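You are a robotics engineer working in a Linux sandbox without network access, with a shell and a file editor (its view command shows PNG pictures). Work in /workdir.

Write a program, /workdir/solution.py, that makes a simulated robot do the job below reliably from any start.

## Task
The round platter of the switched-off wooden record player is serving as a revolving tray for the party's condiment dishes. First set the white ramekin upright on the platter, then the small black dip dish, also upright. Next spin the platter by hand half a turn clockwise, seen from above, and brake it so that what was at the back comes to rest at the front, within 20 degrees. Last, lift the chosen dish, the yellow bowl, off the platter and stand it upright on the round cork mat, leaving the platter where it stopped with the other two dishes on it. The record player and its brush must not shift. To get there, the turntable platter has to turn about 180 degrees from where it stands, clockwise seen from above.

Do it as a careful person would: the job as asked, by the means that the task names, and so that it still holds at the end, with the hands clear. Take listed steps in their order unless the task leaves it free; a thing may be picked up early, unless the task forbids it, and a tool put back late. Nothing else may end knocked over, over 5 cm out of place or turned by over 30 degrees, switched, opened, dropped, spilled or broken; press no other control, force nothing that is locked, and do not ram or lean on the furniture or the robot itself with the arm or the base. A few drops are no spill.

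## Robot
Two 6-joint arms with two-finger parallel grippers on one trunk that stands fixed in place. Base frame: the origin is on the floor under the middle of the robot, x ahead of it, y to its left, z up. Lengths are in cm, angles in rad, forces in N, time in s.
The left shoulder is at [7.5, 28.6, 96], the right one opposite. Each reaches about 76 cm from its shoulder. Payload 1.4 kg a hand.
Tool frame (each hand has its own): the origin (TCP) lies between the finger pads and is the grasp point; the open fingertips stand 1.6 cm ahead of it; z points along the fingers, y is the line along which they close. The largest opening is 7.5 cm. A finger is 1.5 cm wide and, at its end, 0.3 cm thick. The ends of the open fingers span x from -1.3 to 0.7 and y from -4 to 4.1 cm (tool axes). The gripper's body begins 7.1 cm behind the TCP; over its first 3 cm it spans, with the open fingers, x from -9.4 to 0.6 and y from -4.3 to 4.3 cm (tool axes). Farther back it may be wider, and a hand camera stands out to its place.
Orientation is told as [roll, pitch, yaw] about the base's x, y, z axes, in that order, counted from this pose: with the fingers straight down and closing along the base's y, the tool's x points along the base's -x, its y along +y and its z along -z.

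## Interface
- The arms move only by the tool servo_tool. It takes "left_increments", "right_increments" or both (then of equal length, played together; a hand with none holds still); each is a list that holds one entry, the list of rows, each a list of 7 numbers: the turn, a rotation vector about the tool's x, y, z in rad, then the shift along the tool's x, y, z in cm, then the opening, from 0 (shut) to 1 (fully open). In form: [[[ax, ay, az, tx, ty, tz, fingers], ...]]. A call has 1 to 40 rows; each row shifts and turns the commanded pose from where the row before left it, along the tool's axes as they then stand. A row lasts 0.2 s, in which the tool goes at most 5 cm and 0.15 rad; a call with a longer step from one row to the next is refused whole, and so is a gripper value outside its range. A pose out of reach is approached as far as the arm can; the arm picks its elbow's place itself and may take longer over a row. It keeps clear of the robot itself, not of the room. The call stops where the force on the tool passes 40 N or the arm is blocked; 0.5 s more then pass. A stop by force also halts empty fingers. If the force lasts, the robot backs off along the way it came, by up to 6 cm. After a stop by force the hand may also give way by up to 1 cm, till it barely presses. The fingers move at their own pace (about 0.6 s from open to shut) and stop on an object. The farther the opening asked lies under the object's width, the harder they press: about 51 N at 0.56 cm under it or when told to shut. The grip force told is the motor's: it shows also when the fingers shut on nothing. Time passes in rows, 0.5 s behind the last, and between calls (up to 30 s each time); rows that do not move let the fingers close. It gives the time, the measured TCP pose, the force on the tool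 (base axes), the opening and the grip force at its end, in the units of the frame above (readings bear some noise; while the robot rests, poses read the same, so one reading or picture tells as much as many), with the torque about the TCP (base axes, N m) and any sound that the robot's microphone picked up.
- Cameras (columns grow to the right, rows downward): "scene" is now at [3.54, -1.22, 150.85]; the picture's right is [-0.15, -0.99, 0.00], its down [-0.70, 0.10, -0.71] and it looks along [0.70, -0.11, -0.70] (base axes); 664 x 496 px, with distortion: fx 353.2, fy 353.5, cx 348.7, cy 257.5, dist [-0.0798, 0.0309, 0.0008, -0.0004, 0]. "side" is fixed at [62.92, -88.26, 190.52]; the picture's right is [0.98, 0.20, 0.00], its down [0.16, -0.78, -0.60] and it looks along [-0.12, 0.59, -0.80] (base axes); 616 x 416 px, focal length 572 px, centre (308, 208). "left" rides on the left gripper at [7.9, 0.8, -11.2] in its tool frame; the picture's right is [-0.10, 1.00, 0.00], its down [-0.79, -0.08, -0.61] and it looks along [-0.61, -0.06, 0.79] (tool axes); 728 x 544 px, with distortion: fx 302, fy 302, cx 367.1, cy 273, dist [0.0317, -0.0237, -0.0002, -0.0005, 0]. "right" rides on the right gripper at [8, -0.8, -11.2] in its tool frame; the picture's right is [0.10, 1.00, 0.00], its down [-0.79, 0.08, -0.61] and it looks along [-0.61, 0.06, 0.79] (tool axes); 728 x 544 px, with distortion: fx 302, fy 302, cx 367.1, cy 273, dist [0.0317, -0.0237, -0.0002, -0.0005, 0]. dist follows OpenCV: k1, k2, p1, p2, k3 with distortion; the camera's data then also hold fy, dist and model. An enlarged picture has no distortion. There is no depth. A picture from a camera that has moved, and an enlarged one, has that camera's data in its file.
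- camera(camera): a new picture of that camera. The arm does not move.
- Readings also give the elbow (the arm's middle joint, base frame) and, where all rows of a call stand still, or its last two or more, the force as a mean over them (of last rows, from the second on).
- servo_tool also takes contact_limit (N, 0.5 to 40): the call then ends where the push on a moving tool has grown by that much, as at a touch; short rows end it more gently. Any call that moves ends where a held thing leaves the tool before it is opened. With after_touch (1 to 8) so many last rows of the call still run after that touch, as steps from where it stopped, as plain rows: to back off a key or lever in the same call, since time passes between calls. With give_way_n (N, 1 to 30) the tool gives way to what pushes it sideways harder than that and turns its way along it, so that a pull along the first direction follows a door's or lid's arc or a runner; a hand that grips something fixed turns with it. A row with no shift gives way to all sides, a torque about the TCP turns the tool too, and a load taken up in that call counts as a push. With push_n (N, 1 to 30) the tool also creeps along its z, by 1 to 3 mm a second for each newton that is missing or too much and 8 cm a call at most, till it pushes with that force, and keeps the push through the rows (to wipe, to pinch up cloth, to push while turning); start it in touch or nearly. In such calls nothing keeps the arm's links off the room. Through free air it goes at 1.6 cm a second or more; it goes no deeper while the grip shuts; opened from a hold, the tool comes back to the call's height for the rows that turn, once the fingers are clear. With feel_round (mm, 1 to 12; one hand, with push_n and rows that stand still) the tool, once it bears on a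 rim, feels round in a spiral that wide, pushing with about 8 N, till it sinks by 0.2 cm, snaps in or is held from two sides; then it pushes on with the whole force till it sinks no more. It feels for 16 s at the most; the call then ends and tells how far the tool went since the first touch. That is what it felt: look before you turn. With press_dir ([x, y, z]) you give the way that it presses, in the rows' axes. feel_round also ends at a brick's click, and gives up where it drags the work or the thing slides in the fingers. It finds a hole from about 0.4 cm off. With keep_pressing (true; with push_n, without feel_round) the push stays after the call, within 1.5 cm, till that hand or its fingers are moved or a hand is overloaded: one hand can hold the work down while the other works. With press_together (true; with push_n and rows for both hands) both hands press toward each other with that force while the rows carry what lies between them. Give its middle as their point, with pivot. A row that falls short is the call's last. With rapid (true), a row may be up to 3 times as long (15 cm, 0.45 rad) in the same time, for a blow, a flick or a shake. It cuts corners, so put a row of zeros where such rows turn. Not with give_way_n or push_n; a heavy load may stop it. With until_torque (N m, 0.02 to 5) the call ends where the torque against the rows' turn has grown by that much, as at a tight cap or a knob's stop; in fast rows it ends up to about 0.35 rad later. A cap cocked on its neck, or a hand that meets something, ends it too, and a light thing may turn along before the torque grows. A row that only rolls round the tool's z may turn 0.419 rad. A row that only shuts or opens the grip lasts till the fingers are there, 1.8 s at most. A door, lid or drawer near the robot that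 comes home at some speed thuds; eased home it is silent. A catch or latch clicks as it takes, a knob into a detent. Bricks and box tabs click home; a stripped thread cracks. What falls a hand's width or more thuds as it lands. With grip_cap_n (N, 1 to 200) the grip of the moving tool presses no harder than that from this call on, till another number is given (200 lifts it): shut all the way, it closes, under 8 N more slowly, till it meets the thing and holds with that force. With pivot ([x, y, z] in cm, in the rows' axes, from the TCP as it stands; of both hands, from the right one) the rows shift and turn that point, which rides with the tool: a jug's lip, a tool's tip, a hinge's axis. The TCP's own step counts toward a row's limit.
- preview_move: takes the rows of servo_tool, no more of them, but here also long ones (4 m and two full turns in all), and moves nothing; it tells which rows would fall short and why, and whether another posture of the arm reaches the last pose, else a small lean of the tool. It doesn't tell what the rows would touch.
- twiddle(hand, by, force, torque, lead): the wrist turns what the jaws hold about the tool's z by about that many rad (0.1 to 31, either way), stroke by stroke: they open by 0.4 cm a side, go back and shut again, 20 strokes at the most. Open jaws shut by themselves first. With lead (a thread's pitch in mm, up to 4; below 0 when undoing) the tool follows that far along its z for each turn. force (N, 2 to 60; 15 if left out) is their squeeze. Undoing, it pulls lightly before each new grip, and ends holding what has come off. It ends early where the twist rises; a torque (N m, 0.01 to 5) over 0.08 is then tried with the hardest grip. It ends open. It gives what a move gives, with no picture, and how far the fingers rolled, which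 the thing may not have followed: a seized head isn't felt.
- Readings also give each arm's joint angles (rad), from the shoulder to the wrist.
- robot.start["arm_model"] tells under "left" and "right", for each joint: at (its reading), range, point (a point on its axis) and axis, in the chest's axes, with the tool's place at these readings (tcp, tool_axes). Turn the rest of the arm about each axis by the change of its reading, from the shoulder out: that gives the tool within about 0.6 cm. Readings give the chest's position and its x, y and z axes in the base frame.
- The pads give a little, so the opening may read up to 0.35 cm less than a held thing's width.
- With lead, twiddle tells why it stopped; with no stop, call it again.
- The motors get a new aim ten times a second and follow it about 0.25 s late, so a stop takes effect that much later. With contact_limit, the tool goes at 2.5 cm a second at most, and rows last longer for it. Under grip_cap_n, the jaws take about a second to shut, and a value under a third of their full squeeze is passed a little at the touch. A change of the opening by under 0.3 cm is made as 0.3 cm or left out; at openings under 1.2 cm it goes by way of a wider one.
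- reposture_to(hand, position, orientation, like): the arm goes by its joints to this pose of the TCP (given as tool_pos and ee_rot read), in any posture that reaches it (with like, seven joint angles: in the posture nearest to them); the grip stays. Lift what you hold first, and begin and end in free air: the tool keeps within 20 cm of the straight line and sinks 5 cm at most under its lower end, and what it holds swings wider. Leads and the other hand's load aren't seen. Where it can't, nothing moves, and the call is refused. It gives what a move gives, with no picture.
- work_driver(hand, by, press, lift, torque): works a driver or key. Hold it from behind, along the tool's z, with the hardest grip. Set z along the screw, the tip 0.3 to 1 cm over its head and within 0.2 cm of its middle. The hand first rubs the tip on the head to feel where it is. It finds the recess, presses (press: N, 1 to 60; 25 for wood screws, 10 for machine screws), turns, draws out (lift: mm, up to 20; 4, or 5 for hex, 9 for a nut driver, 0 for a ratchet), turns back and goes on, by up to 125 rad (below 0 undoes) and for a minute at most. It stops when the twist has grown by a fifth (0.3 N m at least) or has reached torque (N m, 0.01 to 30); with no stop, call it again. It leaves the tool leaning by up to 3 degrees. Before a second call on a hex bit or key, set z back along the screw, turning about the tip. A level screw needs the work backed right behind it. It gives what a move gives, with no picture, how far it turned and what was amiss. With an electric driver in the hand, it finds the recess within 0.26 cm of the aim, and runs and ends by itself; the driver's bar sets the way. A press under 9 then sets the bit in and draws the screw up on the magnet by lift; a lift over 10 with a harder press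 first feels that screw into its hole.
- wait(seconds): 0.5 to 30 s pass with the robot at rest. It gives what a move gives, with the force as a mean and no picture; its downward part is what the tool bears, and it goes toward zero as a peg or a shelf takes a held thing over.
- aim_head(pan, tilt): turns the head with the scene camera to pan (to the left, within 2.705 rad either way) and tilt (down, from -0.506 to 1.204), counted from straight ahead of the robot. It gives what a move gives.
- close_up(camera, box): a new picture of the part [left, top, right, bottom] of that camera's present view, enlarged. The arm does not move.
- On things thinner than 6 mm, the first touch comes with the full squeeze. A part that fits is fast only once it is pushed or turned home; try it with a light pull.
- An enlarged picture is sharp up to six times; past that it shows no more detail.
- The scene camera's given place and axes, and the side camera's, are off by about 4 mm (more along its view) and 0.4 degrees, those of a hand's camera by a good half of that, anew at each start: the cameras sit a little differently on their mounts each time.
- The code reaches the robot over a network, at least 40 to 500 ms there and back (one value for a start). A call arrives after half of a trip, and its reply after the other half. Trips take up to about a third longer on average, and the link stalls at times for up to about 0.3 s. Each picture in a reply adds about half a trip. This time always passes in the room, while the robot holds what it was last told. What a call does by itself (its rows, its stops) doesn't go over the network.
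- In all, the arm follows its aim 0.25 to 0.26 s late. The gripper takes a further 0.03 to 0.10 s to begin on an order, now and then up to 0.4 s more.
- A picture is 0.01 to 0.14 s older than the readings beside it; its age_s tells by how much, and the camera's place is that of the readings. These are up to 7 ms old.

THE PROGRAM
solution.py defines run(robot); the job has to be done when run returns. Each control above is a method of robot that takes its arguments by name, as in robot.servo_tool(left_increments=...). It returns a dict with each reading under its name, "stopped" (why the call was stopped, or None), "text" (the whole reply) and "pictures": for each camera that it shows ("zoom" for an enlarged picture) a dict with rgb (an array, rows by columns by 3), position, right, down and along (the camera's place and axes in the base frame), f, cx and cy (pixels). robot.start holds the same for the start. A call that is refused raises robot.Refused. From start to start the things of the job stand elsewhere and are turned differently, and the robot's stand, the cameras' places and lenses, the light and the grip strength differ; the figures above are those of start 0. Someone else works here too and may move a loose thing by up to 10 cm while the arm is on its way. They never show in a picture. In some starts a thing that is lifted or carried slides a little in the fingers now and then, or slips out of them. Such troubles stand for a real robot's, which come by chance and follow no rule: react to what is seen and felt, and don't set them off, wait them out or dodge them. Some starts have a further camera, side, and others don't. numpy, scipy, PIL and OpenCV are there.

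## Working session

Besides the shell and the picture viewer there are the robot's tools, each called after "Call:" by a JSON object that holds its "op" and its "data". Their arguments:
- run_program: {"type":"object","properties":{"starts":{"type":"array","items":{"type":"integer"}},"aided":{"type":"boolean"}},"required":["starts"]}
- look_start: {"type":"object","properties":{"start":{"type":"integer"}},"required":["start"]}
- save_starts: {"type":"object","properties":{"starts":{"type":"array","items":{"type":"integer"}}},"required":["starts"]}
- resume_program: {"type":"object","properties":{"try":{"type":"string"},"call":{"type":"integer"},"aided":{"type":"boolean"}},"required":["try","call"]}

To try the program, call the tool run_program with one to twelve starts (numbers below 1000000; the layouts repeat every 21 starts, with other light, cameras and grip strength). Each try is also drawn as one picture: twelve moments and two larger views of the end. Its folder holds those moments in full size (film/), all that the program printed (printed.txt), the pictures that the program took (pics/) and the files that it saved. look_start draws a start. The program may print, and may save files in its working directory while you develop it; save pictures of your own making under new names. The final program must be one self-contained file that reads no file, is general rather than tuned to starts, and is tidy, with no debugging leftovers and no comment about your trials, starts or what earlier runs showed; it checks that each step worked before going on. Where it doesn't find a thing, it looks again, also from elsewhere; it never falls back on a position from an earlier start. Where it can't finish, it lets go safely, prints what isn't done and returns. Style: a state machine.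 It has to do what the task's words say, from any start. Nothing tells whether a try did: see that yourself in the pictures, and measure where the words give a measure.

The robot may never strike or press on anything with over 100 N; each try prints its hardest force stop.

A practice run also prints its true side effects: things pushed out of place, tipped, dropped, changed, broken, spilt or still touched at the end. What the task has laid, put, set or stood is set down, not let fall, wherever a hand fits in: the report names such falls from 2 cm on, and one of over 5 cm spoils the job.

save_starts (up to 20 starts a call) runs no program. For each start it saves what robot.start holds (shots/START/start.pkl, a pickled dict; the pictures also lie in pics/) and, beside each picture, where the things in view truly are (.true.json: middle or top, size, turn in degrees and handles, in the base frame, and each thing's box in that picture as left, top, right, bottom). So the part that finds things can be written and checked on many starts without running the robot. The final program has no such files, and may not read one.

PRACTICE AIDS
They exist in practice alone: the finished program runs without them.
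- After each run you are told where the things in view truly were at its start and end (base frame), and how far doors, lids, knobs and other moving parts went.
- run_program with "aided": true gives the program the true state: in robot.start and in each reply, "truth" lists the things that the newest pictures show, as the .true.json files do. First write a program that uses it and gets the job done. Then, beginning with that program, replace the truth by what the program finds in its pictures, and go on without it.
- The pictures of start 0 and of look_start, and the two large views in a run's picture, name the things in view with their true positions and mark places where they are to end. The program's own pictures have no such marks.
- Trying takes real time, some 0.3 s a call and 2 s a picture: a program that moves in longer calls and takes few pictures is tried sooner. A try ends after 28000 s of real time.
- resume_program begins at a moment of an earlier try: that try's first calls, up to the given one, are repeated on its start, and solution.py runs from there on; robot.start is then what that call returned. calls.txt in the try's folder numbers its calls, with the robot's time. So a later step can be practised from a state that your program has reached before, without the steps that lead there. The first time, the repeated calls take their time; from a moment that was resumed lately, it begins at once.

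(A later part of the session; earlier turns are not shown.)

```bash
    steps, turns = np.diff(position, axis=0), turn_of(np.swapaxes(axes[:-1], 1, 2) @ axes[1:])
    clock = np.r_[0.0, np.cumsum(np.maximum(length(steps) / speed, length(turns) / TURN_SPEED) + 1e-6)]
    count = int(np.ceil(clock[-1] / ROW_TIME))
    pace = np.r_[0.0, np.convolve(np.ones(count), np.ones(min(count, 4)))]
    along = np.interp(np.cumsum(pace) / pace.sum() * clock[-1], clock, np.arange(len(clock)))
    index = np.minimum(along.astype(int), len(steps) - 1)
    share = (along - index)[:, None]
    return position[index] + share * steps[index], axes[index] @ turn(share * turns[index])


class Arm:''').replace('''np.zeros(3), np.eye(3)
''','''np.zeros(3), np.eye(3)
        self.lead = np.zeros(3)
''',1)
s=s.rstrip('\n')+'''

    def nudge(self, shift, speed=4.0):
        position, axes = self.pose
        self.move([(position + shift, axes)], speed)

    def touch_down(self, position, axes):
        """Lower the hand onto what it should meet at that pose.  Gives how far the command went beyond."""
        beyond = 0.0
        for _ in range(14):
            at = self.pose[0]
            if at[2] < position[2] - 2.5:
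                break
            drift = np.clip(position - at, -0.3, 0.3) * (beyond < 0.4)
            self.nudge(np.r_[drift[:2], -0.6], 2.5)
            sunk = at[2] - self.pose[0][2]
            beyond = beyond + 0.6 - sunk if sunk < 0.3 else 0.0
            if beyond > (0.9 if at[2] < position[2] + 0.6 else 1.9):
                return beyond
        raise Trouble("nothing was felt under the hand")

    def look(self):
        return Edges(self.robot.camera(camera=self.hand)["pictures"][self.hand])

    def calibrate(self, edges, shape, spread, lean, swivel=0.0, least=SEEN):
        """Learn the readings' error from where the hand's picture shows a shape of the scene."""
        believed, read = self.pose[0], self.read_pose[0]
        sighting = fit_shape(edges, posed(shape, -believed), read, spread, lean, swivel, self.twist.T)
        if sighting.support > least:
            self.twist = sighting.axes.T
            self.shift = believed + self.twist @ (read - sighting.position) - read
        return sighting.support > least


'''
open('src/d_arm.py','w').write(s)
E
cat > src/e_job.py <<'E'
# ---------------------------------------------------------------- the job

HALF_TURN, TURN_TOLERANCE = np.radians(-177.0), np.radians(7.0)
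MOST_TROUBLES, MOST_ROUNDS = 8, 30


class State(Enum):
    FIND_PLAYER = auto()
    SURVEY = auto()
    CHOOSE = auto()
    APPROACH = auto()
    GRASP = auto()
    CARRY = auto()
    SET_DOWN = auto()
    SPIN = auto()
    WITHDRAW = auto()
    RECOVER = auto()
    REPORT = auto()
    DONE = auto()


class Job:
    """The state machine: each state is the method of its name, which gives the next state."""

    def __init__(self, robot):
        self.robot, self.eyes = robot, Eyes(robot)
        self.arms = {hand: Arm(robot, hand) for hand in ("left", "right")}
        self.bases = {hand: arm.base for hand, arm in self.arms.items()}
        self.scene = None
        self.platter_angle = 0.0        # counter-clockwise, since the start
        self.expected_turn = 0.0        # since the last survey
        self.arm = self.dish = self.leg = None
        self.hold = None                # the Pinch with which the dish is held now
        self.troubles = self.rounds = 0

    def run(self):
        state = State.FIND_PLAYER
        while state is not State.DONE:
            try:
                state = getattr(self, state.name.lower())()
            except (Trouble, self.robot.Refused) as trouble:
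                print(f"{state.name}: {trouble}")
                self.troubles += 1
                state = State.RECOVER if self.troubles < MOST_TROUBLES + 3 else State.REPORT

    # -- looking

    def other_cameras(self, pan):
        """Aims the head in turn at pan and beside it, and gives the name of each camera to try."""
        for aside, tilt in ((0.0, 0.88), (-0.45, 0.8), (0.45, 0.95)):
            self.eyes.aim(pan + aside, tilt)
            yield "scene"
        if "side" in self.robot.start["pictures"]:
            yield "side"

    def find_player(self):
        for arm in self.arms.values():
            arm.move([arm.rest_pose])
        for camera in self.other_cameras(0.0):
            self.scene = self.eyes.find_player(camera)
            if self.scene:
                return State.SURVEY
        return State.REPORT

    def survey(self):
        before, scene = self.scene, Scene(self.scene.platter, self.scene.yaw)
        for camera in self.other_cameras(bearing(before.from_player([0.0, -25.0, 0.0]))):
            seen = self.eyes.find_things(camera, before)
            scene = replace(scene, mat=seen.mat if scene.mat is None else scene.mat,
                            dishes={**seen.dishes, **scene.dishes}, leans={**seen.leans, **scene.leans})
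            if scene.mat is not None and len(scene.dishes) == len(DISHES):
                break
        self.platter_angle += platter_turn(before, scene, self.expected_turn)
        self.scene, self.expected_turn = scene, 0.0
        return State.CHOOSE

    def upright(self, dish):
        return lean_of(self.scene.leans[dish]) < 0.12

    def served(self, dish):
        there = self.scene.on_mat if dish == BOWL else self.scene.on_platter
        return there(dish) and self.upright(dish)

    def choose(self):
        self.rounds += 1
        if self.troubles >= MOST_TROUBLES or self.rounds > MOST_ROUNDS:
            return State.REPORT
        waiting = [dish for dish in (RAMEKIN, DIP_DISH, BOWL) if not self.served(dish)]
        if not waiting:
            return State.REPORT
        self.dish = waiting[0]
        if self.dish == BOWL and self.scene.on_platter(BOWL) and abs(HALF_TURN - self.platter_angle) > TURN_TOLERANCE:
            return State.SPIN
        if self.dish not in self.scene.dishes:
            raise Trouble(f"the {self.dish.name} is not to be seen standing anywhere")
        if self.dish == BOWL and self.scene.mat is None:
            raise Trouble("the cork mat is not to be seen")
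        self.leg = plan_leg(self.scene, self.bases, self.dish)
        if self.leg is None:
            raise Trouble(f"no hand can take the {self.dish.name} and bring it on")
        self.arm = self.arms[self.leg.hand]
        return State.APPROACH

    # -- moving a dish

    def take_pose(self):
        position, axes = self.leg.pinch.tool_pose(self.scene.dishes[self.dish], self.leg.take_angle)
        return position, axes, about_z(self.leg.take_angle) @ self.leg.pinch.outward

    def approach(self):
        arm, dish = self.arm, self.dish
        position, axes, outward = self.take_pose()
        arm.jaws = dish.jaws
        arm.travel(self.scene, (position + 3.0 * outward + 3.0 * UP - 2.5 * axes[:, 2], axes))
        shape = posed(dish_shape(dish), self.scene.dishes[dish])
        if not arm.calibrate(arm.look(), shape, 1.5, 0.06):
            raise Trouble(f"the {dish.name} is not where it was")
        arm.settle(position + (dish.bite + 1.3) * outward, axes)
        if not arm.calibrate(arm.look(), shape, 0.4, 0.02):
            raise Trouble(f"the {dish.name} is not under the fingers")
        return State.GRASP

    def grasp(self):
        arm, dish = self.arm, self.dish
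        position, axes, outward = self.take_pose()
        arm.settle(position + (dish.bite + 0.6) * outward, axes, 4.0, 0.4)
        arm.settle(position, axes, 3.0)
        arm.set_jaws(0.0, 3)
        if not 0.12 < arm.opening < 1.3:
            raise Trouble(f"the fingers did not shut on the wall of the {dish.name}")
        self.hold = self.leg.pinch
        self.scene = self.scene.without(dish)
        arm.nudge(3.0 * UP)
        arm.settle(position + 2.5 * UP, axes, tolerance=1.0)
        self.check_hold(arm.look())
        return State.CARRY

    def check_hold(self, edges):
        """See how the dish lies in the fingers now."""
        arm, hold = self.arm, self.hold
        if arm.opening < 0.1:
            raise Trouble(f"the {self.dish.name} is no longer in the fingers")
        position, axes = arm.read_pose
        frame = axes @ hold.axes.T
        dish = fit_shape(edges, posed(dish_shape(self.dish), -hold.position), position, 0.5, 0.1, axes=frame)
        if dish.support > SEEN:
            self.hold = replace(hold, position=hold.position + (position - dish.position) @ dish.axes,
                                axes=dish.axes.T @ axes)

    def load_balls(self):
        balls = dish_balls(self.dish)
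        balls[:, :3] = (balls[:, :3] - self.hold.position) @ self.hold.axes
        return np.vstack([balls, finger_balls(0.5), BODY_BALLS])

    def carry(self):
        arm = self.arm
        position, axes = self.hold.tool_pose(self.leg.goal, self.leg.put_angle)
        arm.travel(self.scene, (position + 4.0 * UP, axes), self.load_balls(), 11.0)
        edges = arm.look()
        self.check_hold(edges)
        arm.calibrate(edges, landmarks(self.scene, edges.picture), 1.0, 0.04, 0.04, 0.3)
        return State.SET_DOWN

    def set_down(self):
        arm = self.arm
        position, axes = self.hold.tool_pose(self.leg.goal, self.leg.put_angle)
        arm.settle(position + 1.3 * UP, axes, 5.0, 0.4)
        beyond = arm.touch_down(position, axes)
        self.let_go(beyond)
        return State.WITHDRAW

    def let_go(self, pressed):
        arm, hold = self.arm, self.hold
        outward = arm.pose[1] @ hold.axes.T @ hold.outward
        arm.send([np.r_[np.zeros(3), pressed * UP @ arm.read_pose[1]]])
        arm.set_jaws(self.dish.jaws - 0.5)
        self.hold = None
        position, axes = arm.pose
        clear = position + (self.dish.bite + 0.5) * outward
        arm.move([(clear, axes), (clear + 3.0 * UP, axes)], 5.0)
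        self.scene = self.scene.with_dish(self.dish, self.leg.goal)

    # -- turning the platter

    def spin(self):
        stroke = plan_stroke(self.scene, self.bases, HALF_TURN - self.platter_angle)
        if stroke is None:
            raise Trouble("no free place on the platter for a fingertip")
        arm = self.arm = self.arms[stroke.hand]
        poses = stroke.poses(self.scene, arm.base)
        position, axes = poses[0]
        arm.jaws = 0.0
        arm.travel(self.scene, (position + 7.5 * UP, axes))
        edges = arm.look()
        if not arm.calibrate(edges, landmarks(self.scene, edges.picture), 1.3, 0.06, 0.05, 0.3):
            raise Trouble("the hand does not see the platter as expected")
        arm.settle(position + 4.5 * UP, axes, tolerance=0.6)
        arm.settle(position + 1.2 * UP, axes, 5.0, 0.5)
        pressed = arm.touch_down(position, axes)
        arm.nudge(-0.8 * UP)
        level = (arm.pose[0] - position) * UP
        self.expected_turn = stroke.sweep
        arm.move([(at + level, frame) for at, frame in poses[1:]], 5.0)
        arm.hold_still(3)
        self.scene_in_motion = self.scene.turned(stroke.sweep)
        arm.nudge((pressed + 0.8 + 7.0) * UP, 7.0)
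        return State.WITHDRAW

    # -- ending a step

    def withdraw(self):
        self.arm.travel(self.scene.turned(self.expected_turn), self.arm.rest_pose)
        return State.SURVEY

    def recover(self):
        arm = self.arm
        if self.scene is None:
            return State.FIND_PLAYER
        if arm is None:
            return State.SURVEY
        self.hold = None
        arm.set_jaws(self.dish.jaws)
        arm.nudge(5.0 * UP)
        return State.WITHDRAW

    def report(self):
        if self.scene is None:
            print("Not done: the record player was not found, and nothing was moved.")
            return State.DONE
        degrees = -np.degrees(self.platter_angle)
        checks = [(self.served(RAMEKIN), "the ramekin does not stand on the platter"),
                  (self.served(DIP_DISH), "the dip dish does not stand on the platter"),
                  (abs(degrees - 180.0) < 20.0, f"the platter has turned {degrees:.0f} of 180 degrees"),
                  (self.served(BOWL), "the yellow bowl does not stand on the cork mat")]
        missing = [text for good, text in checks if not good]
        print(f"Not done: {'; '.join(missing)}." if missing else f"Done; the platter has turned {degrees:.0f} degrees.")
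        return State.DONE


def platter_turn(before, after, expected):
    """How far the platter turned between two surveys, by the dishes that rode on it."""
    turns = []
    for dish in DISHES:
        if before.on_platter(dish) and after.on_platter(dish) and dish in before.leans:
            old, new = before.dishes[dish] - before.platter, after.dishes[dish] - after.platter
            if abs(flat_length(new) - flat_length(old)) < 0.8 and flat_length(new) > 3.0:
                turns.append(expected + wrap(bearing(new) - bearing(old) - expected))
    return float(np.median(turns)) if turns else expected


def run(robot):
    Job(robot).run()
E
python3 - <<'E'
s=open('/workdir/src/a_geo.py').read()
s=s.replace('''        return replace(self, dishes={d: foot for d, foot in self.dishes.items() if d != dish})''','''        return replace(self, dishes={d: foot for d, foot in self.dishes.items() if d != dish},
                       leans={d: axis for d, axis in self.leans.items() if d != dish})''')
open('/workdir/src/a_geo.py','w').write(s)
s=open('/workdir/src/b_see.py').read()
s=s.replace('''        self.views = {}

    def aim(self, pan, tilt):
        self.robot.aim_head(pan=float(pan), tilt=float(tilt))
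        self.views.pop("scene", None)
''','''        self.views, self.head = {}, None

    def aim(self, pan, tilt):
        if self.head != (pan, tilt):
            self.robot.aim_head(pan=float(pan), tilt=float(tilt))
            self.head = pan, tilt
            self.views.pop("scene", None)
''')
open('/workdir/src/b_see.py','w').write(s)
E
cat > dev/hook.py <<'E'


# ======== development hook (not part of the final program)
import pickle as _pk, time as _tm, traceback as _tb
np.set_printoptions(precision=2,suppress=True,linewidth=200,sign=' ')
_LOG=[];_FITS=[];_PICS=[];_T=[0]
def _log(*a): _LOG.append('%6.1f '%_T[0]+' '.join(str(x) for x in a))
_print=print
def print(*a): _log('PRINT',*a);_print(*a)
_fit=fit_shape
def fit_shape(edges,shape,position,spread,lean=0.,swivel=0.,axes=np.eye(3)):
    r=_fit(edges,shape,position,spread,lean,swivel,axes);pic=edges.picture
    k=[i for i,p in enumerate(_PICS) if p is pic]
    if not k: _PICS.append(pic);k=[len(_PICS)-1]
    who='<'.join(f.name for f in _tb.extract_stack()[::-1][1:6] if not f.name.startswith(('_','<','run')))
    _FITS.append(dict(pic=k[0],who=who,t=_T[0],support=r.support,fit=posed(shape,r.position,r.axes)(pic['position']),guess=posed(shape,position,axes)(pic['position']),args=(position,spread,lean,swivel,axes),position=r.position,axes=r.axes))
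    if 'search' not in who: _log('   fit#%d'%(len(_FITS)-1),who,'sup %.2f'%r.support,'d',r.position-position,'rot',np.degrees(turn_of(r.axes@axes.T)))
    return r
def _wrap(cls,name,after):
    f=getattr(cls,name)
    def _g(self,*a,**k):
        r=f(self,*a,**k);after(self,r,*a,**k);return r
    setattr(cls,name,_g)
def _sent(s,r,moves,**k):
    _T[0]=s.reading['time_s']
    extra=[l for l in s.reading['text'].split('\n') if not l.startswith(('time_s','left','right','chest','head'))]
    _log('      ',s.hand[0],'rows',len(moves),s.pose[0],'F',s.force,'open',s.opening,s.reading[s.hand+'_finger_force'],r or '',extra or '')
_wrap(Arm,'send',_sent)
def _fol(s,r,path,*a,**k): _LOG[-1]+=' err %s %.1f'%(s.pose[0]-path[-1][0],np.degrees(length(turn_of(s.pose[1].T@path[-1][1]))))
_wrap(Arm,'follow',_fol)
_CAL=[]
def _cal(s,r,*a,**k):
    _log('   CAL',s.hand,r,'shift',s.shift,'twist',np.degrees(turn_of(s.twist)));_CAL.append((s.hand,r,s.reading[s.hand+'_joint angles'],s.read_pose,s.shift,s.twist,len(_FITS)-1))
_wrap(Arm,'calibrate',_cal)
_SC=[]
def _sv(s,r):
    _SC.append(dict(t=_T[0],platter=s.scene.platter,yaw=s.scene.yaw,mat=s.scene.mat,dishes={d.name:v for d,v in s.scene.dishes.items()},npic=len(_PICS)))
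    _log('SCENE',s.scene.platter,'yaw %.1f'%np.degrees(s.scene.yaw),'mat',s.scene.mat,*['%s %s %.0f;'%(d.name.split()[-1],v,np.degrees(lean_of(s.scene.leans[d]))) for d,v in s.scene.dishes.items()],'angle %.1f'%np.degrees(s.platter_angle))
_wrap(Job,'survey',_sv)
for _s in State:
    if hasattr(Job,_s.name.lower()): _wrap(Job,_s.name.lower(),lambda s,r:_log('->',r.name))
_pl=plan_leg
def plan_leg(scene,bases,dish,*a,**k):
    l=_pl(scene,bases,dish,*a,**k)
    if l: _log('LEG',dish.name,l.hand,'cost %.1f side %d slant %.0f take %.0f put %.0f'%(l.cost,l.pinch.side,np.degrees(l.pinch.slant),np.degrees(l.take_angle),np.degrees(l.put_angle)),l.goal)
    return l
_ps=plan_stroke
def plan_stroke(*a):
    l=_ps(*a)
    if l: _log('STROKE',l.hand,l.radius,np.degrees([l.start,l.sweep,l.slant,l.skew]))
    return l
_run=run
def run(robot):
    try: _run(robot)
    except Exception:
        _log(_tb.format_exc());raise
    finally:
        open('log.txt','w').write('\n'.join(_LOG)+'\n')
        _pk.dump(dict(fits=_FITS,pics=_PICS,cal=_CAL,scenes=_SC,model=robot.start['arm_model']),open('out.pkl','wb'))
E
cat > build.sh <<'E'
cd /workdir; cat src/*.py > solution.py; [ "$1" = final ] || cat dev/hook.py >> solution.py; python3 -c "import ast;ast.parse(open('solution.py').read())"; python3 -c "import solution"; rm -rf __pycache__
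E
sh build.sh; cat > dev/t_plan.py <<'E'
from lib import *
np.set_printoptions(precision=1,suppress=True)
bases={'left':np.array([6,30,96.]),'right':np.array([6,-30,96.])}
def load(s):
    T={}
    for f in glob.glob(f'shots/{s}/pics/*.true.json'):
        for t in json.load(open(f))['things']: T[t['name']]=t
    foot=lambda n:np.array([*T[n]['centre'][:2],T[n]['foot_top_z'][0]])
    return Scene(np.array(T['turntable mat']['top']),0.,foot('cork record rest')+1.2*UP,{RAMEKIN:foot('ramekin'),DIP_DISH:foot('dip dish'),BOWL:foot('olive bowl')},{d:UP for d in DISHES})
def play(sc):
    for d in(RAMEKIN,DIP_DISH,BOWL):
        if d==BOWL:
            left=HALF_TURN
            while abs(left)>.01:
                t=time.time();k=plan_stroke(sc,bases,left)
                if k is None: print('  stroke NONE');return
                print('   stroke',k.hand,k.radius,np.degrees([k.start,k.sweep,k.slant,k.skew]),'%.1fs'%(time.time()-t));left-=k.sweep;sc=sc.turned(k.sweep)
        for k in range(3):
            t=time.time();l=plan_leg(sc,bases,d)
            if l is None: print('  ',d.name,'NONE');return
            print('  %-15s %5s cost %.1f side %d slant %.0f take %.0f put %.0f'%(d.name,l.hand,l.cost,l.pinch.side,np.degrees(l.pinch.slant),np.degrees(l.take_angle),np.degrees(l.put_angle)),l.goal-sc.platter,'%.1fs'%(time.time()-t))
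            sc=sc.with_dish(d,l.goal)
            if l.goal[2]>74.5:break
if __name__=='__main__':
  for s in map(int,sys.argv[1:]):
    sc=load(s);print(s,sc.platter,sc.mat-sc.platter);play(sc)
E
python3 dev/t_plan.py 0 1 4
```

```text
0 [ 63.   14.5  81.8] [  8.5 -40.3  -6.6]
  white ramekin   right cost 1.6 side -1 slant 58 take 278 put 292 [-8.2  1.8  0. ] 4.4s
  black dip dish  right cost 1.0 side -1 slant 47 take 248 put 262 [-4.  -6.9  0. ] 2.1s
   stroke left 11.5 [114.  -33.2  40.1 -34.4] 0.2s
   stroke left 11.5 [258.  -88.5  40.1   0. ] 0.2s
   stroke left 11.5 [162.  -55.3  40.1 -34.4] 0.2s
  yellow bowl     right cost 0.6 side -1 slant 47 take 278 put 248 [  8.5 -40.3  -6.6] 1.6s
1 [ 63.   24.5  81.8] [  6.8 -40.8  -6.6]
  white ramekin    left cost 2.1 side -1 slant 32 take 218 put 262 [-3.8  6.6  0. ] 3.2s
  black dip dish   left cost 1.3 side 1 slant 53 take 60 put 90 [-4.9 -6.3  0. ] 2.0s
   stroke left 11.5 [186.  -99.6  40.1 -34.4] 0.3s
   stroke left 11.5 [174.  -77.4  40.1 -34.4] 0.1s
  yellow bowl      left cost 0.1 side 1 slant 32 take 128 put 82 [-11.6 -41.   -7.8] 1.2s
  yellow bowl     right cost 0.1 side -1 slant 32 take 248 put 240 [  6.8 -40.8  -6.6] 1.4s
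4 [ 68.   14.5  81.8] [  8.7 -38.3  -6.6]
  white ramekin   right cost 4.3 side -1 slant 63 take 278 put 285 [-8.8  1.9  0. ] 2.4s
  black dip dish  right cost 2.0 side -1 slant 53 take 255 put 270 [-5.4 -7.   0. ] 1.4s
   stroke left 11.5 [126.  -33.2  40.1 -34.4] 0.1s
   stroke left 11.5 [ 240.  -143.8   40.1    0. ] 0.1s
  yellow bowl     right cost 2.7 side -1 slant 53 take 270 put 232 [  8.7 -38.3  -6.6] 0.8s
```

```bash
cd /workdir && ls && wc -l src/*.py dev/*.py && cat src/a_geo.py
```

```text
build.sh
dev
kin0.py
pics
runs
shots
solution.py
src
start0
tab.py
  264 src/a_geo.py
  347 src/b_see.py
  242 src/c_plan.py
  147 src/d_arm.py
  252 src/e_job.py
   35 dev/base.py
   59 dev/hook.py
   20 dev/lib.py
   11 dev/sheet.py
   21 dev/t_fit.py
   26 dev/t_plan.py
   16 dev/t_prof.py
   14 dev/v1.py
   18 dev/v2.py
    7 dev/v3.py
   15 dev/v4.py
   52 dev/x1.py
   18 dev/x2.py
 1564 total
"""Serve condiment dishes on a record player's platter.

A state machine: survey, ramekin onto the platter, dip dish onto the platter, half a turn of the
platter with a fingertip, bowl onto the cork mat, final check.  Lengths are in cm.
"""
from dataclasses import dataclass, field, replace
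from enum import Enum, auto
from itertools import product

import cv2
import numpy as np
from scipy.spatial.transform import Rotation

UP = np.array([0.0, 0.0, 1.0])
FINGERS_DOWN = np.diag([-1.0, 1.0, -1.0])


# ---------------------------------------------------------------- the things of the job

@dataclass(frozen=True)
class Dish:
    name: str
    profile: tuple      # (radius, height) of its outside, from the foot to the rim
    wall: float         # thickness at the rim
    pale: bool          # whether its inside is white
    bite: float         # how far down the wall the fingers reach
    jaws: float         # opening with which the wall is straddled

    @property
    def foot(self):
        return self.profile[0][0]

    @property
    def radius(self):
        return self.profile[-1][0]

    @property
    def height(self):
        return self.profile[-1][1]

    @property
    def flare(self):
        return np.arctan2(*np.subtract(self.profile[-1], self.profile[-2]))


RAMEKIN = Dish("white ramekin", ((3.6, 0.0), (3.8, 0.3), (3.97, 4.2)), 0.35, True, 2.4, 3.2)
DIP_DISH = Dish("black dip dish", ((2.85, 0.0), (3.15, 0.3), (3.58, 2.5)), 0.28, False, 1.6, 2.8)
BOWL = Dish("yellow bowl", ((2.2, 0.0), (3.4, 1.0), (4.5, 2.4), (5.5, 4.4)), 0.27, True, 2.4, 3.0)
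DISHES = (BOWL, RAMEKIN, DIP_DISH)

PLATTER_RADIUS, PLATTER_HEIGHT = 14.0, 7.8
MAT_RADIUS, MAT_HEIGHT = 10.0, 1.2

# The record player's own frame: origin on top of the platter's middle, x toward its back.
TOP_EDGE = -18.8
PLINTH = (-17.0, 17.0, -26.0, 17.0, -1.8)   # x from, x to, y from, y to, top
PLAYER_BOXES = [
    (-11.0, 17.5, -22.0, -18.0, 5.7),       # tone arm
    (-15.0, -10.0, -23.5, -18.5, 1.0),      # speed dial
    (2.0, 14.5, -26.0, -17.0, 4.0),         # cue lever and arm bearing
    (TOP_EDGE, 26.0, 17.0, 33.0, -3.4),     # the strip where the brush lies
    (25.0, 40.0, -200.0, 200.0, 200.0),     # wall
]


# ---------------------------------------------------------------- geometry

def turn(vector):
    return Rotation.from_rotvec(vector).as_matrix()


def turn_of(matrix):
    return Rotation.from_matrix(matrix).as_rotvec()


def about_z(angle):
    return turn(np.multiply.outer(angle, UP))


def heading(angle):
    return np.stack([np.cos(angle), np.sin(angle), np.zeros_like(angle)], -1)


def bearing(vector):
    return np.arctan2(vector[..., 1], vector[..., 0])


def dot(one, other):
    return np.sum(one * other, -1)


def length(vector):
    return np.linalg.norm(vector, axis=-1)


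def flat_length(vector):
    return np.hypot(vector[..., 0], vector[..., 1])


def unit(vector):
    return vector / np.maximum(length(vector), 1e-9)[..., None]


def wrap(angle):
    return (angle + np.pi) % (2 * np.pi) - np.pi


def lean_of(axis):
    return float(np.arccos(np.clip(axis[2], -1, 1)))


def levelling(axis):
    """The smallest rotation that makes the axis upright."""
    return turn(unit(np.cross(axis, UP)) * lean_of(axis))


def placed(points, position, axes):
    """Points of the tool frame in the base frame, for one pose or many."""
    return position[..., None, :] + points @ np.swapaxes(axes, -1, -2)


def prism_distance(beside, above):
    outside = np.hypot(np.maximum(beside, 0), np.maximum(above, 0))
    return outside + np.minimum(np.maximum(beside, above), 0)


@dataclass
class Scene:
    platter: np.ndarray                             # middle of its top
    yaw: float                                      # of the record player
    mat: np.ndarray = None                          # middle of its top
    dishes: dict = field(default_factory=dict)      # Dish -> middle of its foot
    leans: dict = field(default_factory=dict)       # Dish -> its axis

    @property
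    def table(self):
        return self.platter[2] - PLATTER_HEIGHT

    def from_player(self, points):
        return self.platter + np.asarray(points, float) @ about_z(self.yaw).T

    def to_player(self, points):
        return (points - self.platter) @ about_z(self.yaw)

    def with_dish(self, dish, foot):
        return replace(self, dishes={**self.dishes, dish: foot})

    def without(self, dish):
        return replace(self, dishes={d: foot for d, foot in self.dishes.items() if d != dish},
                       leans={d: axis for d, axis in self.leans.items() if d != dish})

    def turned(self, angle):
        """The scene with the platter turned by angle, counter-clockwise."""
        return replace(self, dishes={
            dish: self.platter + about_z(angle) @ (foot - self.platter) if self.on_platter(dish) else foot
            for dish, foot in self.dishes.items()})

    def on_platter(self, dish):
        return dish in self.dishes and flat_length(self.dishes[dish] - self.platter) < PLATTER_RADIUS - dish.foot + 0.3

    def on_mat(self, dish):
        return (dish in self.dishes and self.mat is not None
                and flat_length(self.dishes[dish] - self.mat) < MAT_RADIUS - dish.radius)

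    def level_at(self, point):
        """The height of the surface on which a dish would stand there."""
        x, y, _ = self.to_player(point)
        x0, x1, y0, y1, top = PLINTH
        if np.hypot(x, y) < PLATTER_RADIUS:
            return self.platter[2]
        if x0 < x < x1 and y0 < y < y1:
            return self.platter[2] + top
        if self.mat is not None and flat_length(point - self.mat) < MAT_RADIUS:
            return self.mat[2]
        return self.table

    def distance(self, points, table=True, plinth=True, platter=True, mat=True):
        """Distance from points to the nearest thing; a support can be left out."""
        x, y, z = np.moveaxis(self.to_player(points), -1, 0)
        boxes = PLAYER_BOXES + [PLINTH] * plinth + [(TOP_EDGE, 26.0, -200.0, 33.0, -PLATTER_HEIGHT)] * table
        discs = [(foot + dish.height * UP, dish.radius) for dish, foot in self.dishes.items()]
        discs += [(self.platter + UP, 0.4)] + [(self.platter, PLATTER_RADIUS)] * platter
        if mat and self.mat is not None:
            discs.append((self.mat, MAT_RADIUS))
        gaps = [prism_distance(prism_distance(np.maximum(x0 - x, x - x1), np.maximum(y0 - y, y - y1)), z - top)
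                for x0, x1, y0, y1, top in boxes]
        gaps += [prism_distance(flat_length(points - top) - radius, points[..., 2] - top[2])
                 for top, radius in discs]
        return np.min(gaps, axis=0)


# ---------------------------------------------------------------- the robot's build

FULL_OPENING = 7.5
SHOULDER_OFFSET, UPPER_ARM, FOREARM, WRIST_LINK, ELBOW_CRANK = 2.0, 26.4, 25.22, 7.4, 0.24
WRIST_CENTRE = np.array([-4.4, 0.0, -16.63])
FINGERTIP = np.array([0.6, 0.0, 1.6])       # the corner on the camera's side


class Posture:
    """How the arm that stands at base reaches one tool pose or many."""

    def __init__(self, base, position, axes):
        wrist = position + axes @ WRIST_CENTRE
        ahead = heading(bearing(wrist - base))
        self.across = np.cross(UP, ahead)
        tool_x, tool_y, tool_z = axes[..., 0], axes[..., 1], axes[..., 2]
        sideways = dot(tool_z, self.across)
        link = unit(tool_z - sideways[..., None] * self.across)
        shoulder, hinge = base + SHOULDER_OFFSET * ahead, wrist - WRIST_LINK * link
        self.stretch = length(hinge - shoulder)
        bend = np.arccos(np.clip((self.stretch ** 2 - UPPER_ARM ** 2 - FOREARM ** 2) / (2 * UPPER_ARM * FOREARM), -1, 1))
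        raised = (np.arctan2(dot(hinge - shoulder, ahead), dot(hinge - shoulder, UP))
                  - np.arctan2(FOREARM * np.sin(bend), UPPER_ARM + FOREARM * np.cos(bend)))
        elbow = shoulder + UPPER_ARM * (np.sin(raised)[..., None] * ahead + np.cos(raised)[..., None] * UP)
        self.pitch = wrap(np.arctan2(dot(link, ahead), dot(link, UP)) - raised - bend - ELBOW_CRANK)
        self.swing = np.arcsin(np.clip(sideways, -1, 1))
        swing_axis = np.cross(self.across, link)
        self.roll = np.arctan2(dot(swing_axis, tool_y), dot(swing_axis, tool_x))
        self.lifting_joints = np.stack([raised, bend, self.pitch], -1)
        self.lifting_pivots = np.stack([shoulder, elbow, hinge], -2)


def arm_strain(base, position, axes):
    """How awkward tool poses are for the arm: 0 is easy, inf is out of range."""
    posture = Posture(base, position, axes)
    stretch, pitch, swing, roll = posture.stretch, np.abs(posture.pitch), np.abs(posture.swing), np.abs(posture.roll)
    strain = ((np.maximum(stretch - 47.0, 0) / 2.0) ** 2 + (np.maximum(pitch - 1.2, 0) / 0.2) ** 2
              + (swing / 0.9) ** 2 + (roll / 1.6) ** 4)
    return np.where((stretch < 51.0) & (pitch < 1.48) & (swing < 1.3) & (roll < 1.9), strain, np.inf)


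def finger_balls(opening):
    """Balls (x, y, z, radius) of the tool frame that fill the two fingers."""
    balls = []
    for z in (1.4, 0.4, -0.8, -2.2, -3.6, -5.0):
        radius = 0.15 + 0.15 * (FINGERTIP[2] - z)
        for x in np.linspace(0.6 - radius, -0.7 - 0.87 * (FINGERTIP[2] - z) + radius, 3):
            balls += [(x, side * (opening / 2 + radius), z, radius) for side in (-1, 1)]
    return np.array(balls)


BODY_BALLS = np.array(
    [(x, y, -7.0, 1.7) for x in (-0.8, -3.2, -5.6, -8.0) for y in (-3.0, 0.0, 3.0)]
    + [(-4.4, 0.0, -11.0, 3.2), (-4.4, 0.0, -15.0, 3.5), (-4.4, 0.0, -19.0, 4.5), (-4.4, 0.0, -24.0, 5.0)]
    + [(2.0, 0.0, -11.8, 1.2), (5.0, 0.0, -11.8, 1.3), (8.3, 0.0, -11.8, 2.3)])


def dish_balls(dish):
    """Balls of a dish's own frame that fill it."""
    ring = heading(np.arange(12) * np.pi / 6)
    levels = ((dish.foot - 0.5, 0.5), (dish.foot / 2, 0.5), (dish.radius - 0.5, dish.height - 0.5))
    return np.vstack([np.c_[ring * radius + height * UP, np.full(12, 0.5)] for radius, height in levels])


def room_for(scene, balls, position, axes, **supports):
    return np.min(scene.distance(placed(balls[:, :3], position, axes), **supports) - balls[:, 3], -1)


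def crowding(room, least, plenty):
    """The price of a narrow gap: 0 from plenty on, inf under least."""
    return np.where(room < least, np.inf, 4 * (np.maximum(plenty - room, 0) / (plenty - least)) ** 2)
```

```bash
cd /workdir && cat src/b_see.py
```

```text
# ---------------------------------------------------------------- seeing

SEEN, SURE = 0.45, 0.7      # shares of an outline that must lie on edges


def project(picture, points):
    axes = np.array([picture["right"], picture["down"], picture["along"]], np.float32)
    x, y, z = np.moveaxis((points - picture["position"]).astype(np.float32) @ axes.T, -1, 0)
    z = np.maximum(z, 0.5)
    x, y = x / z, y / z
    if picture.get("dist") is not None:
        k1, k2, p1, p2, k3 = map(float, picture["dist"])
        r2 = np.minimum(x * x + y * y, 2.6)
        radial = 1 + r2 * (k1 + r2 * (k2 + r2 * k3))
        x, y = (x * radial + 2 * p1 * x * y + p2 * (r2 + 2 * x * x),
                y * radial + 2 * p2 * x * y + p1 * (r2 + 2 * y * y))
    return np.stack([picture["f"] * x + picture["cx"], picture.get("fy", picture["f"]) * y + picture["cy"]], -1)


def in_picture(picture, points, border=0):
    seen = project(picture, points)
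    ahead = (points - picture["position"]) @ picture["along"] > 2.0
    return ahead & np.all((seen > -border) & (seen < np.add(picture["rgb"].shape[1::-1], border)), -1)


def colours_at(picture, points):
    image = cv2.blur(picture["rgb"], (3, 3))
    column, row = np.moveaxis(np.rint(project(picture, points)).astype(int), -1, 0)
    return image[np.clip(row, 0, image.shape[0] - 1), np.clip(column, 0, image.shape[1] - 1)].astype(float)


class Edges:
    """A picture's edges: for each direction, how far each pixel is from an edge that runs that way."""

    DIRECTIONS = 12
    CONTRASTS = (0.010, 0.030)

    def __init__(self, picture):
        self.picture = picture
        image = np.log(cv2.GaussianBlur(picture["rgb"].astype(np.float32), (0, 0), 1.1) + 25.0)
        red, green, blue = np.moveaxis(image, -1, 0)
        tints = cv2.GaussianBlur(np.dstack([2.0 * (red - green), 0.8 * (green - blue)]), (0, 0), 1.0)
        channels = np.dstack([(red + green + blue) / 3, tints])
        dx, dy = (cv2.Sobel(channels, -1, *order, scale=1 / 8) for order in ((1, 0), (0, 1)))
        along, skew = np.sum(dx * dx - dy * dy, -1), np.sum(2 * dx * dy, -1)
        contrast, normal = np.sqrt(np.hypot(along, skew)), np.arctan2(skew, along) / 2
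        row, column = np.indices(contrast.shape, dtype=np.float32)
        crest = np.ones(contrast.shape, bool)
        for side in (-1, 1):
            crest &= contrast >= cv2.remap(contrast, column + side * np.cos(normal), row + side * np.sin(normal),
                                           cv2.INTER_LINEAR)
        grain = 2.2 * np.percentile(contrast, 40)
        maps = []
        for direction in range(self.DIRECTIONS):
            runs = crest & (np.cos(2 * (normal - direction * np.pi / self.DIRECTIONS)) < -np.cos(0.56))
            maps.append(np.dstack([
                cv2.distanceTransform((~(runs & (contrast > max(least, grain)))).astype(np.uint8), cv2.DIST_L2, 3)
                for least in self.CONTRASTS]))
        self.distances = np.minimum(maps, 99.0)

    def gaps(self, outline, moved):
        """Pixel distances from the moved outline points to faint and to strong edges; nan off the picture."""
        points, tangents = outline
        step = project(self.picture, points + 0.1 * tangents) - project(self.picture, points)
        direction = np.rint(bearing(step) * self.DIRECTIONS / np.pi).astype(int) % self.DIRECTIONS
        column, row = np.moveaxis(np.rint(project(self.picture, moved)).astype(int), -1, 0)
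        height, width = self.distances.shape[1:3]
        inside = (column >= 0) & (column < width) & (row >= 0) & (row < height)
        return np.where(inside[..., None], self.distances[direction, row * inside, column * inside], np.nan)

    def match(self, outline, moved, tolerance):
        """From 0 to 1, how well each moved copy of the outline lies on edges."""
        closeness = np.maximum(1 - self.gaps(outline, moved) / tolerance, 0)
        return np.nan_to_num(closeness, nan=0.3).mean((-1, -2))


# An outline is a pair of arrays: points, and the tangents there.

def circle(radius, height, count):
    spokes = heading(np.arange(count) * 2 * np.pi / count)
    return radius * spokes + height * UP, np.cross(UP, spokes)


def polyline(corners, count, seen=None):
    """An outline through the corners, evenly spread in space or by where they are seen."""
    corners = np.asarray(corners, float)
    places = np.r_[0.0, np.cumsum(length(np.diff(corners if seen is None else seen, axis=0)))]
    along = np.interp((np.arange(count) + 0.5) / count * places[-1], places, np.arange(len(places)))
    index = along.astype(int)
    steps = corners[index + 1] - corners[index]
    return corners[index] + (along - index)[:, None] * steps, unit(steps)


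def joined(*outlines):
    return tuple(np.concatenate(part) for part in zip(*outlines))


def near_side(outline, eye):
    points, tangents = outline
    facing = dot(np.cross(tangents, UP), unit(eye - points)) > 0.2
    return points[facing], tangents[facing]


def posed(shape, position, axes=np.eye(3)):
    """A shape gives its outline for a place of the eye, both in its own frame; this sets it into another."""
    def outline(eye):
        points, tangents = shape((eye - position) @ axes)
        return position + points @ axes.T, tangents @ axes.T
    return outline


def dish_shape(dish):
    surface = np.concatenate([circle(radius, height, 72)[0] for radius, height in dish.profile])

    def outline(eye):
        rays = (surface - eye) @ levelling(unit(-eye)).T
        seen = (rays[:, :2] / rays[:, 2:]).astype(np.float32)
        hull = cv2.convexHull(seen, returnPoints=False).ravel()
        hull = np.r_[hull, hull[0]]
        silhouette = polyline(surface[hull], 70, seen[hull])
        if unit(eye - dish.height * UP)[2] < 0.12:
            return silhouette
        return joined(silhouette, circle(dish.radius - dish.wall, dish.height, 40),
                      near_side(circle(dish.radius, dish.height, 40), eye))
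    return outline


def platter_shape(eye):
    return joined(circle(PLATTER_RADIUS - 0.25, 0.0, 60), circle(PLATTER_RADIUS, -0.2, 60))


def mat_shape(eye):
    return joined(circle(MAT_RADIUS, 0.0, 80), near_side(circle(MAT_RADIUS, -MAT_HEIGHT, 60), eye))


def plinth_shape(eye):
    x0, x1, y0, y1, top = np.array(PLINTH) + [0.15, -0.15, 0.15, -0.15, -0.15]
    return polyline([(x0, y0, top), (x1, y0, top), (x1, y1, top), (x0, y1, top), (x0, y0, top)], 120)


def landmarks(scene, picture):
    """The shape of those round things of the scene that a hand's picture should show."""
    shapes = [posed(platter_shape, scene.platter), posed(lambda eye: polyline([0.2 * UP, 0.9 * UP], 6), scene.platter)]
    shapes += [posed(dish_shape(dish), foot) for dish, foot in scene.dishes.items()]
    if scene.mat is not None:
        shapes.append(posed(mat_shape, scene.mat))

    def outline(eye):
        points, tangents = joined(*(shape(eye) for shape in shapes))
        rays = points[:, None] + np.linspace(0.05, 0.9, 18)[:, None] * (eye - points)[:, None]
        shown = (scene.distance(rays).min(1) > -0.3) & in_picture(picture, points, 60) & (length(points - eye) < 45.0)
        return points[shown], tangents[shown]
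    return outline


@dataclass
class Sighting:
    position: np.ndarray
    axes: np.ndarray
    support: float      # the share of the outline in the picture that lies on edges


def fit_shape(edges, shape, position, spread, lean=0.0, swivel=0.0, axes=np.eye(3)):
    """Find a shape near an expected pose.

    spread (a number, or one for each of x, y, z), lean and swivel tell how far off that may be.
    Random poses are scored against the edges, and the best are varied ever more finely.
    """
    picture, chance = edges.picture, np.random.default_rng(0)
    scale = np.r_[np.broadcast_to(spread, 3), lean, lean, swivel]

    def pose_of(guess):
        return position + guess[:3] * scale[:3], axes @ turn(guess[3:] * scale[3:])

    def linearised(guess):
        centre, frame = pose_of(guess)
        outline = posed(shape, centre, frame)(picture["position"])
        motions = np.array([*(np.broadcast_to(way, outline[0].shape) for way in np.eye(3)),
                            *(np.cross(hinge, outline[0] - centre) for hinge in axes.T)])
        return outline, (motions * scale[:, None, None]).astype(np.float32)

    best = np.zeros(6)
    (points, tangents), motions = linearised(best)
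    in_view = in_picture(picture, points)
    if in_view.sum() < 35:
        return Sighting(position, axes, 0.0)
    seen = project(picture, points)
    normals = unit(project(picture, points + 0.1 * tangents) - seen) @ [[0, 1], [-1, 0]]
    effect = dot(project(picture, points + 0.1 * motions) - seen, normals)[:, in_view] / 0.1
    effect = effect @ effect.T / in_view.sum()
    guesses = chance.normal(size=(9000, 6)) * (scale > 0)
    for tolerance in [*np.geomspace(np.clip(np.sqrt(np.trace(effect)) / 3, 6.0, 18.0), 1.8, 7), 1.8]:
        outline, motions = linearised(best)
        moved = outline[0] + np.tensordot((guesses - best).astype(np.float32), motions, 1)
        score = edges.match(outline, moved, tolerance) - 0.004 * dot(guesses, guesses)
        parents = guesses[np.argsort(-score)[:int(7 * tolerance)]]
        best = parents[0]
        stride = np.linalg.cholesky(np.linalg.inv(effect / (0.3 * tolerance) ** 2 + 4 * np.eye(6)))
        noise = chance.normal(size=(1800, 6)) * chance.uniform(0.2, 1.3, (1800, 1)) @ stride.T * (scale > 0)
        guesses = np.vstack([parents, parents[chance.integers(len(parents), size=len(noise))] + noise])
    outline, _ = linearised(best)
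    gaps = edges.gaps(outline, outline[0])[:, 0]
    return Sighting(*pose_of(best), np.sum(gaps < 1.6) / max(np.isfinite(gaps).sum(), 0.6 * len(gaps), 35))


def on_level(eye, point, height):
    """Where the ray from the eye through the point meets that height."""
    return eye + (point - eye) * (height - eye[2]) / (point[2] - eye[2])


def level_grid(xs, ys, height):
    x, y = np.meshgrid(xs, ys, indexing="ij")
    return np.dstack([x, y, np.full(x.shape, height)])


def peaks(places, score, count, apart):
    found = []
    for _ in range(count):
        found.append(places[score.argmax()])
        score = np.where(flat_length(places - found[-1]) < apart, -np.inf, score)
    return found


def platter_candidates(picture):
    """Places where a dark grey disc of the platter's size lies in a ring of brown wood."""
    radius = flat_length(level_grid(np.arange(-18, 19), np.arange(-18, 19), 0.0))
    disc, ring = 1.0 * (radius < PLATTER_RADIUS - 0.5), 1.0 * (np.abs(radius - PLATTER_RADIUS - 2.0) < 1.3)
    places, scores = [], []
    for height in np.arange(62.0, 106.0, 2.0):
        grid = level_grid(np.arange(20.0, 115.0), np.arange(-85.0, 85.0), height)
        red, _, blue = np.moveaxis(np.log(colours_at(picture, grid) + 10.0), -1, 0)
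        inside, around, light = (cv2.filter2D(image, -1, mask / mask.sum())
                                 for image, mask in ((red - blue, disc), (red - blue, ring), (red, disc)))
        places.append(grid.reshape(-1, 3))
        scores.append((around - inside - np.maximum(light - np.median(red), 0)).ravel())
    return peaks(np.concatenate(places), np.concatenate(scores), 3, 15.0)


def coloured_like(picture, dish, feet):
    """Whether the dish's inside would have its colour if it stood there."""
    tops = feet[..., None, :] + dish.height * UP
    inside, around = (np.median(colours_at(picture, tops + circle(radius, 0.0, 9)[0]), -2) + 5.0
                      for radius in (0.65 * dish.radius, dish.radius + 2.0))
    usual = np.median(picture["rgb"][::8, ::8], (0, 1)) + 5.0
    if dish.pale:
        return (inside[..., 2] > 1.25 * usual[2]) & (inside[..., 1] > 0.85 * around[..., 1])
    return (inside[..., 0] < 1.25 * around[..., 0]) & (inside[..., 0] < 1.1 * usual[0])


def search(edges, shape, rim, places, plausible=None):
    """The best sighting of a round thing among places: first by its rim alone, then by its whole shape."""
    places = places[in_picture(edges.picture, places)]
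    if plausible is not None:
        places = places[plausible(places)]
    if not len(places):
        return None
    score = edges.match((places.mean(0) + rim[0], rim[1]), places[:, None] + rim[0], 4.0)
    best = None
    for place in peaks(places, score, 3, 2.0):
        sighting = fit_shape(edges, shape, place, 0.7, 0.04)
        if (plausible is None or plausible(sighting.position)) and (best is None or sighting.support > best.support):
            best = sighting
        if best is not None and best.support > SURE:
            break
    return best


class Eyes:
    """Finds the things with the head's camera, and with the side camera where that fails."""

    def __init__(self, robot):
        self.robot = robot
        self.views, self.head = {}, None

    def aim(self, pan, tilt):
        if self.head != (pan, tilt):
            self.robot.aim_head(pan=float(pan), tilt=float(tilt))
            self.head = pan, tilt
            self.views.pop("scene", None)

    def view(self, camera):
        if camera not in self.views:
            self.views[camera] = self.robot.camera(camera=camera)["pictures"][camera]
        return self.views[camera]

    def close_up(self, camera, points):
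        """The edges in an enlarged picture that takes in the points; None if they are out of view."""
        view = self.view(camera)
        seen = np.clip(project(view, points), 0, view["rgb"].shape[1::-1])
        low, high = np.floor(seen.min(0)), np.ceil(seen.max(0))
        if np.min(high - low) < 16:
            return None
        return Edges(self.robot.close_up(camera=camera, box=[int(v) for v in (*low, *high)])["pictures"]["zoom"])

    def find_player(self, camera):
        for place in platter_candidates(self.view(camera)):
            edges = self.close_up(camera, place + circle(30.0, 0.0, 16)[0])
            if edges is None:
                continue
            eye = edges.picture["position"]
            platter = max((fit_shape(edges, platter_shape, on_level(eye, place, place[2] + rise), 1.5)
                           for rise in (-3.0, 0.0, 3.0)), key=lambda sighting: sighting.support)
            if platter.support > SEEN:
                plinth = fit_shape(edges, plinth_shape, platter.position, 0.15, swivel=0.3)
                return Scene(platter.position, bearing(plinth.axes[:, 0]))
        return None

    def find_things(self, camera, scene):
        """The scene with the mat and those dishes that this camera shows."""
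        scene = Scene(scene.platter, scene.yaw)
        regions = []
        for xs, ys, height in (((-16, 14), (-24, 14), 0.0), ((-19, 22), (-72, -28), -PLATTER_HEIGHT)):
            places = scene.from_player(level_grid(np.arange(*xs, 0.35), np.arange(*ys, 0.35), height).reshape(-1, 3))
            frame = scene.from_player(level_grid(np.add(xs, (-3, 8)), np.add(ys, (-4, 4)), height).reshape(-1, 3))
            edges = self.close_up(camera, frame)
            if edges is None:
                return scene
            regions.append((edges, places))
        edges, places = regions[-1]
        eye = edges.picture["position"]
        mat = search(edges, mat_shape, circle(MAT_RADIUS, 0.0, 60), places + MAT_HEIGHT * UP)
        if mat and mat.support > SEEN:
            scene.mat = on_level(eye, mat.position, scene.table + MAT_HEIGHT)
        for dish in DISHES:
            best = None
            for edges, places in regions:
                def plausible(feet):
                    apart = [flat_length(feet - foot) > other.radius for other, foot in scene.dishes.items()]
                    return np.all([coloured_like(edges.picture, dish, feet), *apart], axis=0)
                sighting = search(edges, dish_shape(dish), circle(dish.radius - 0.1, dish.height, 40), places, plausible)
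                if sighting and sighting.support > (best.support if best else SEEN):
                    best = sighting
            if best:
                scene.dishes[dish] = self.footing(scene, eye, best.position)
                scene.leans[dish] = best.axes[:, 2]
        return scene

    @staticmethod
    def footing(scene, eye, foot):
        """Distance is what a camera tells least well: slide the foot along its ray onto a surface."""
        for height in (scene.platter[2], scene.platter[2] + PLINTH[4], scene.table + MAT_HEIGHT, scene.table):
            place = on_level(eye, foot, height)
            if abs(scene.level_at(place) - height) < 0.01 and abs(foot[2] - height) < 3.5:
                return place
        return foot
```

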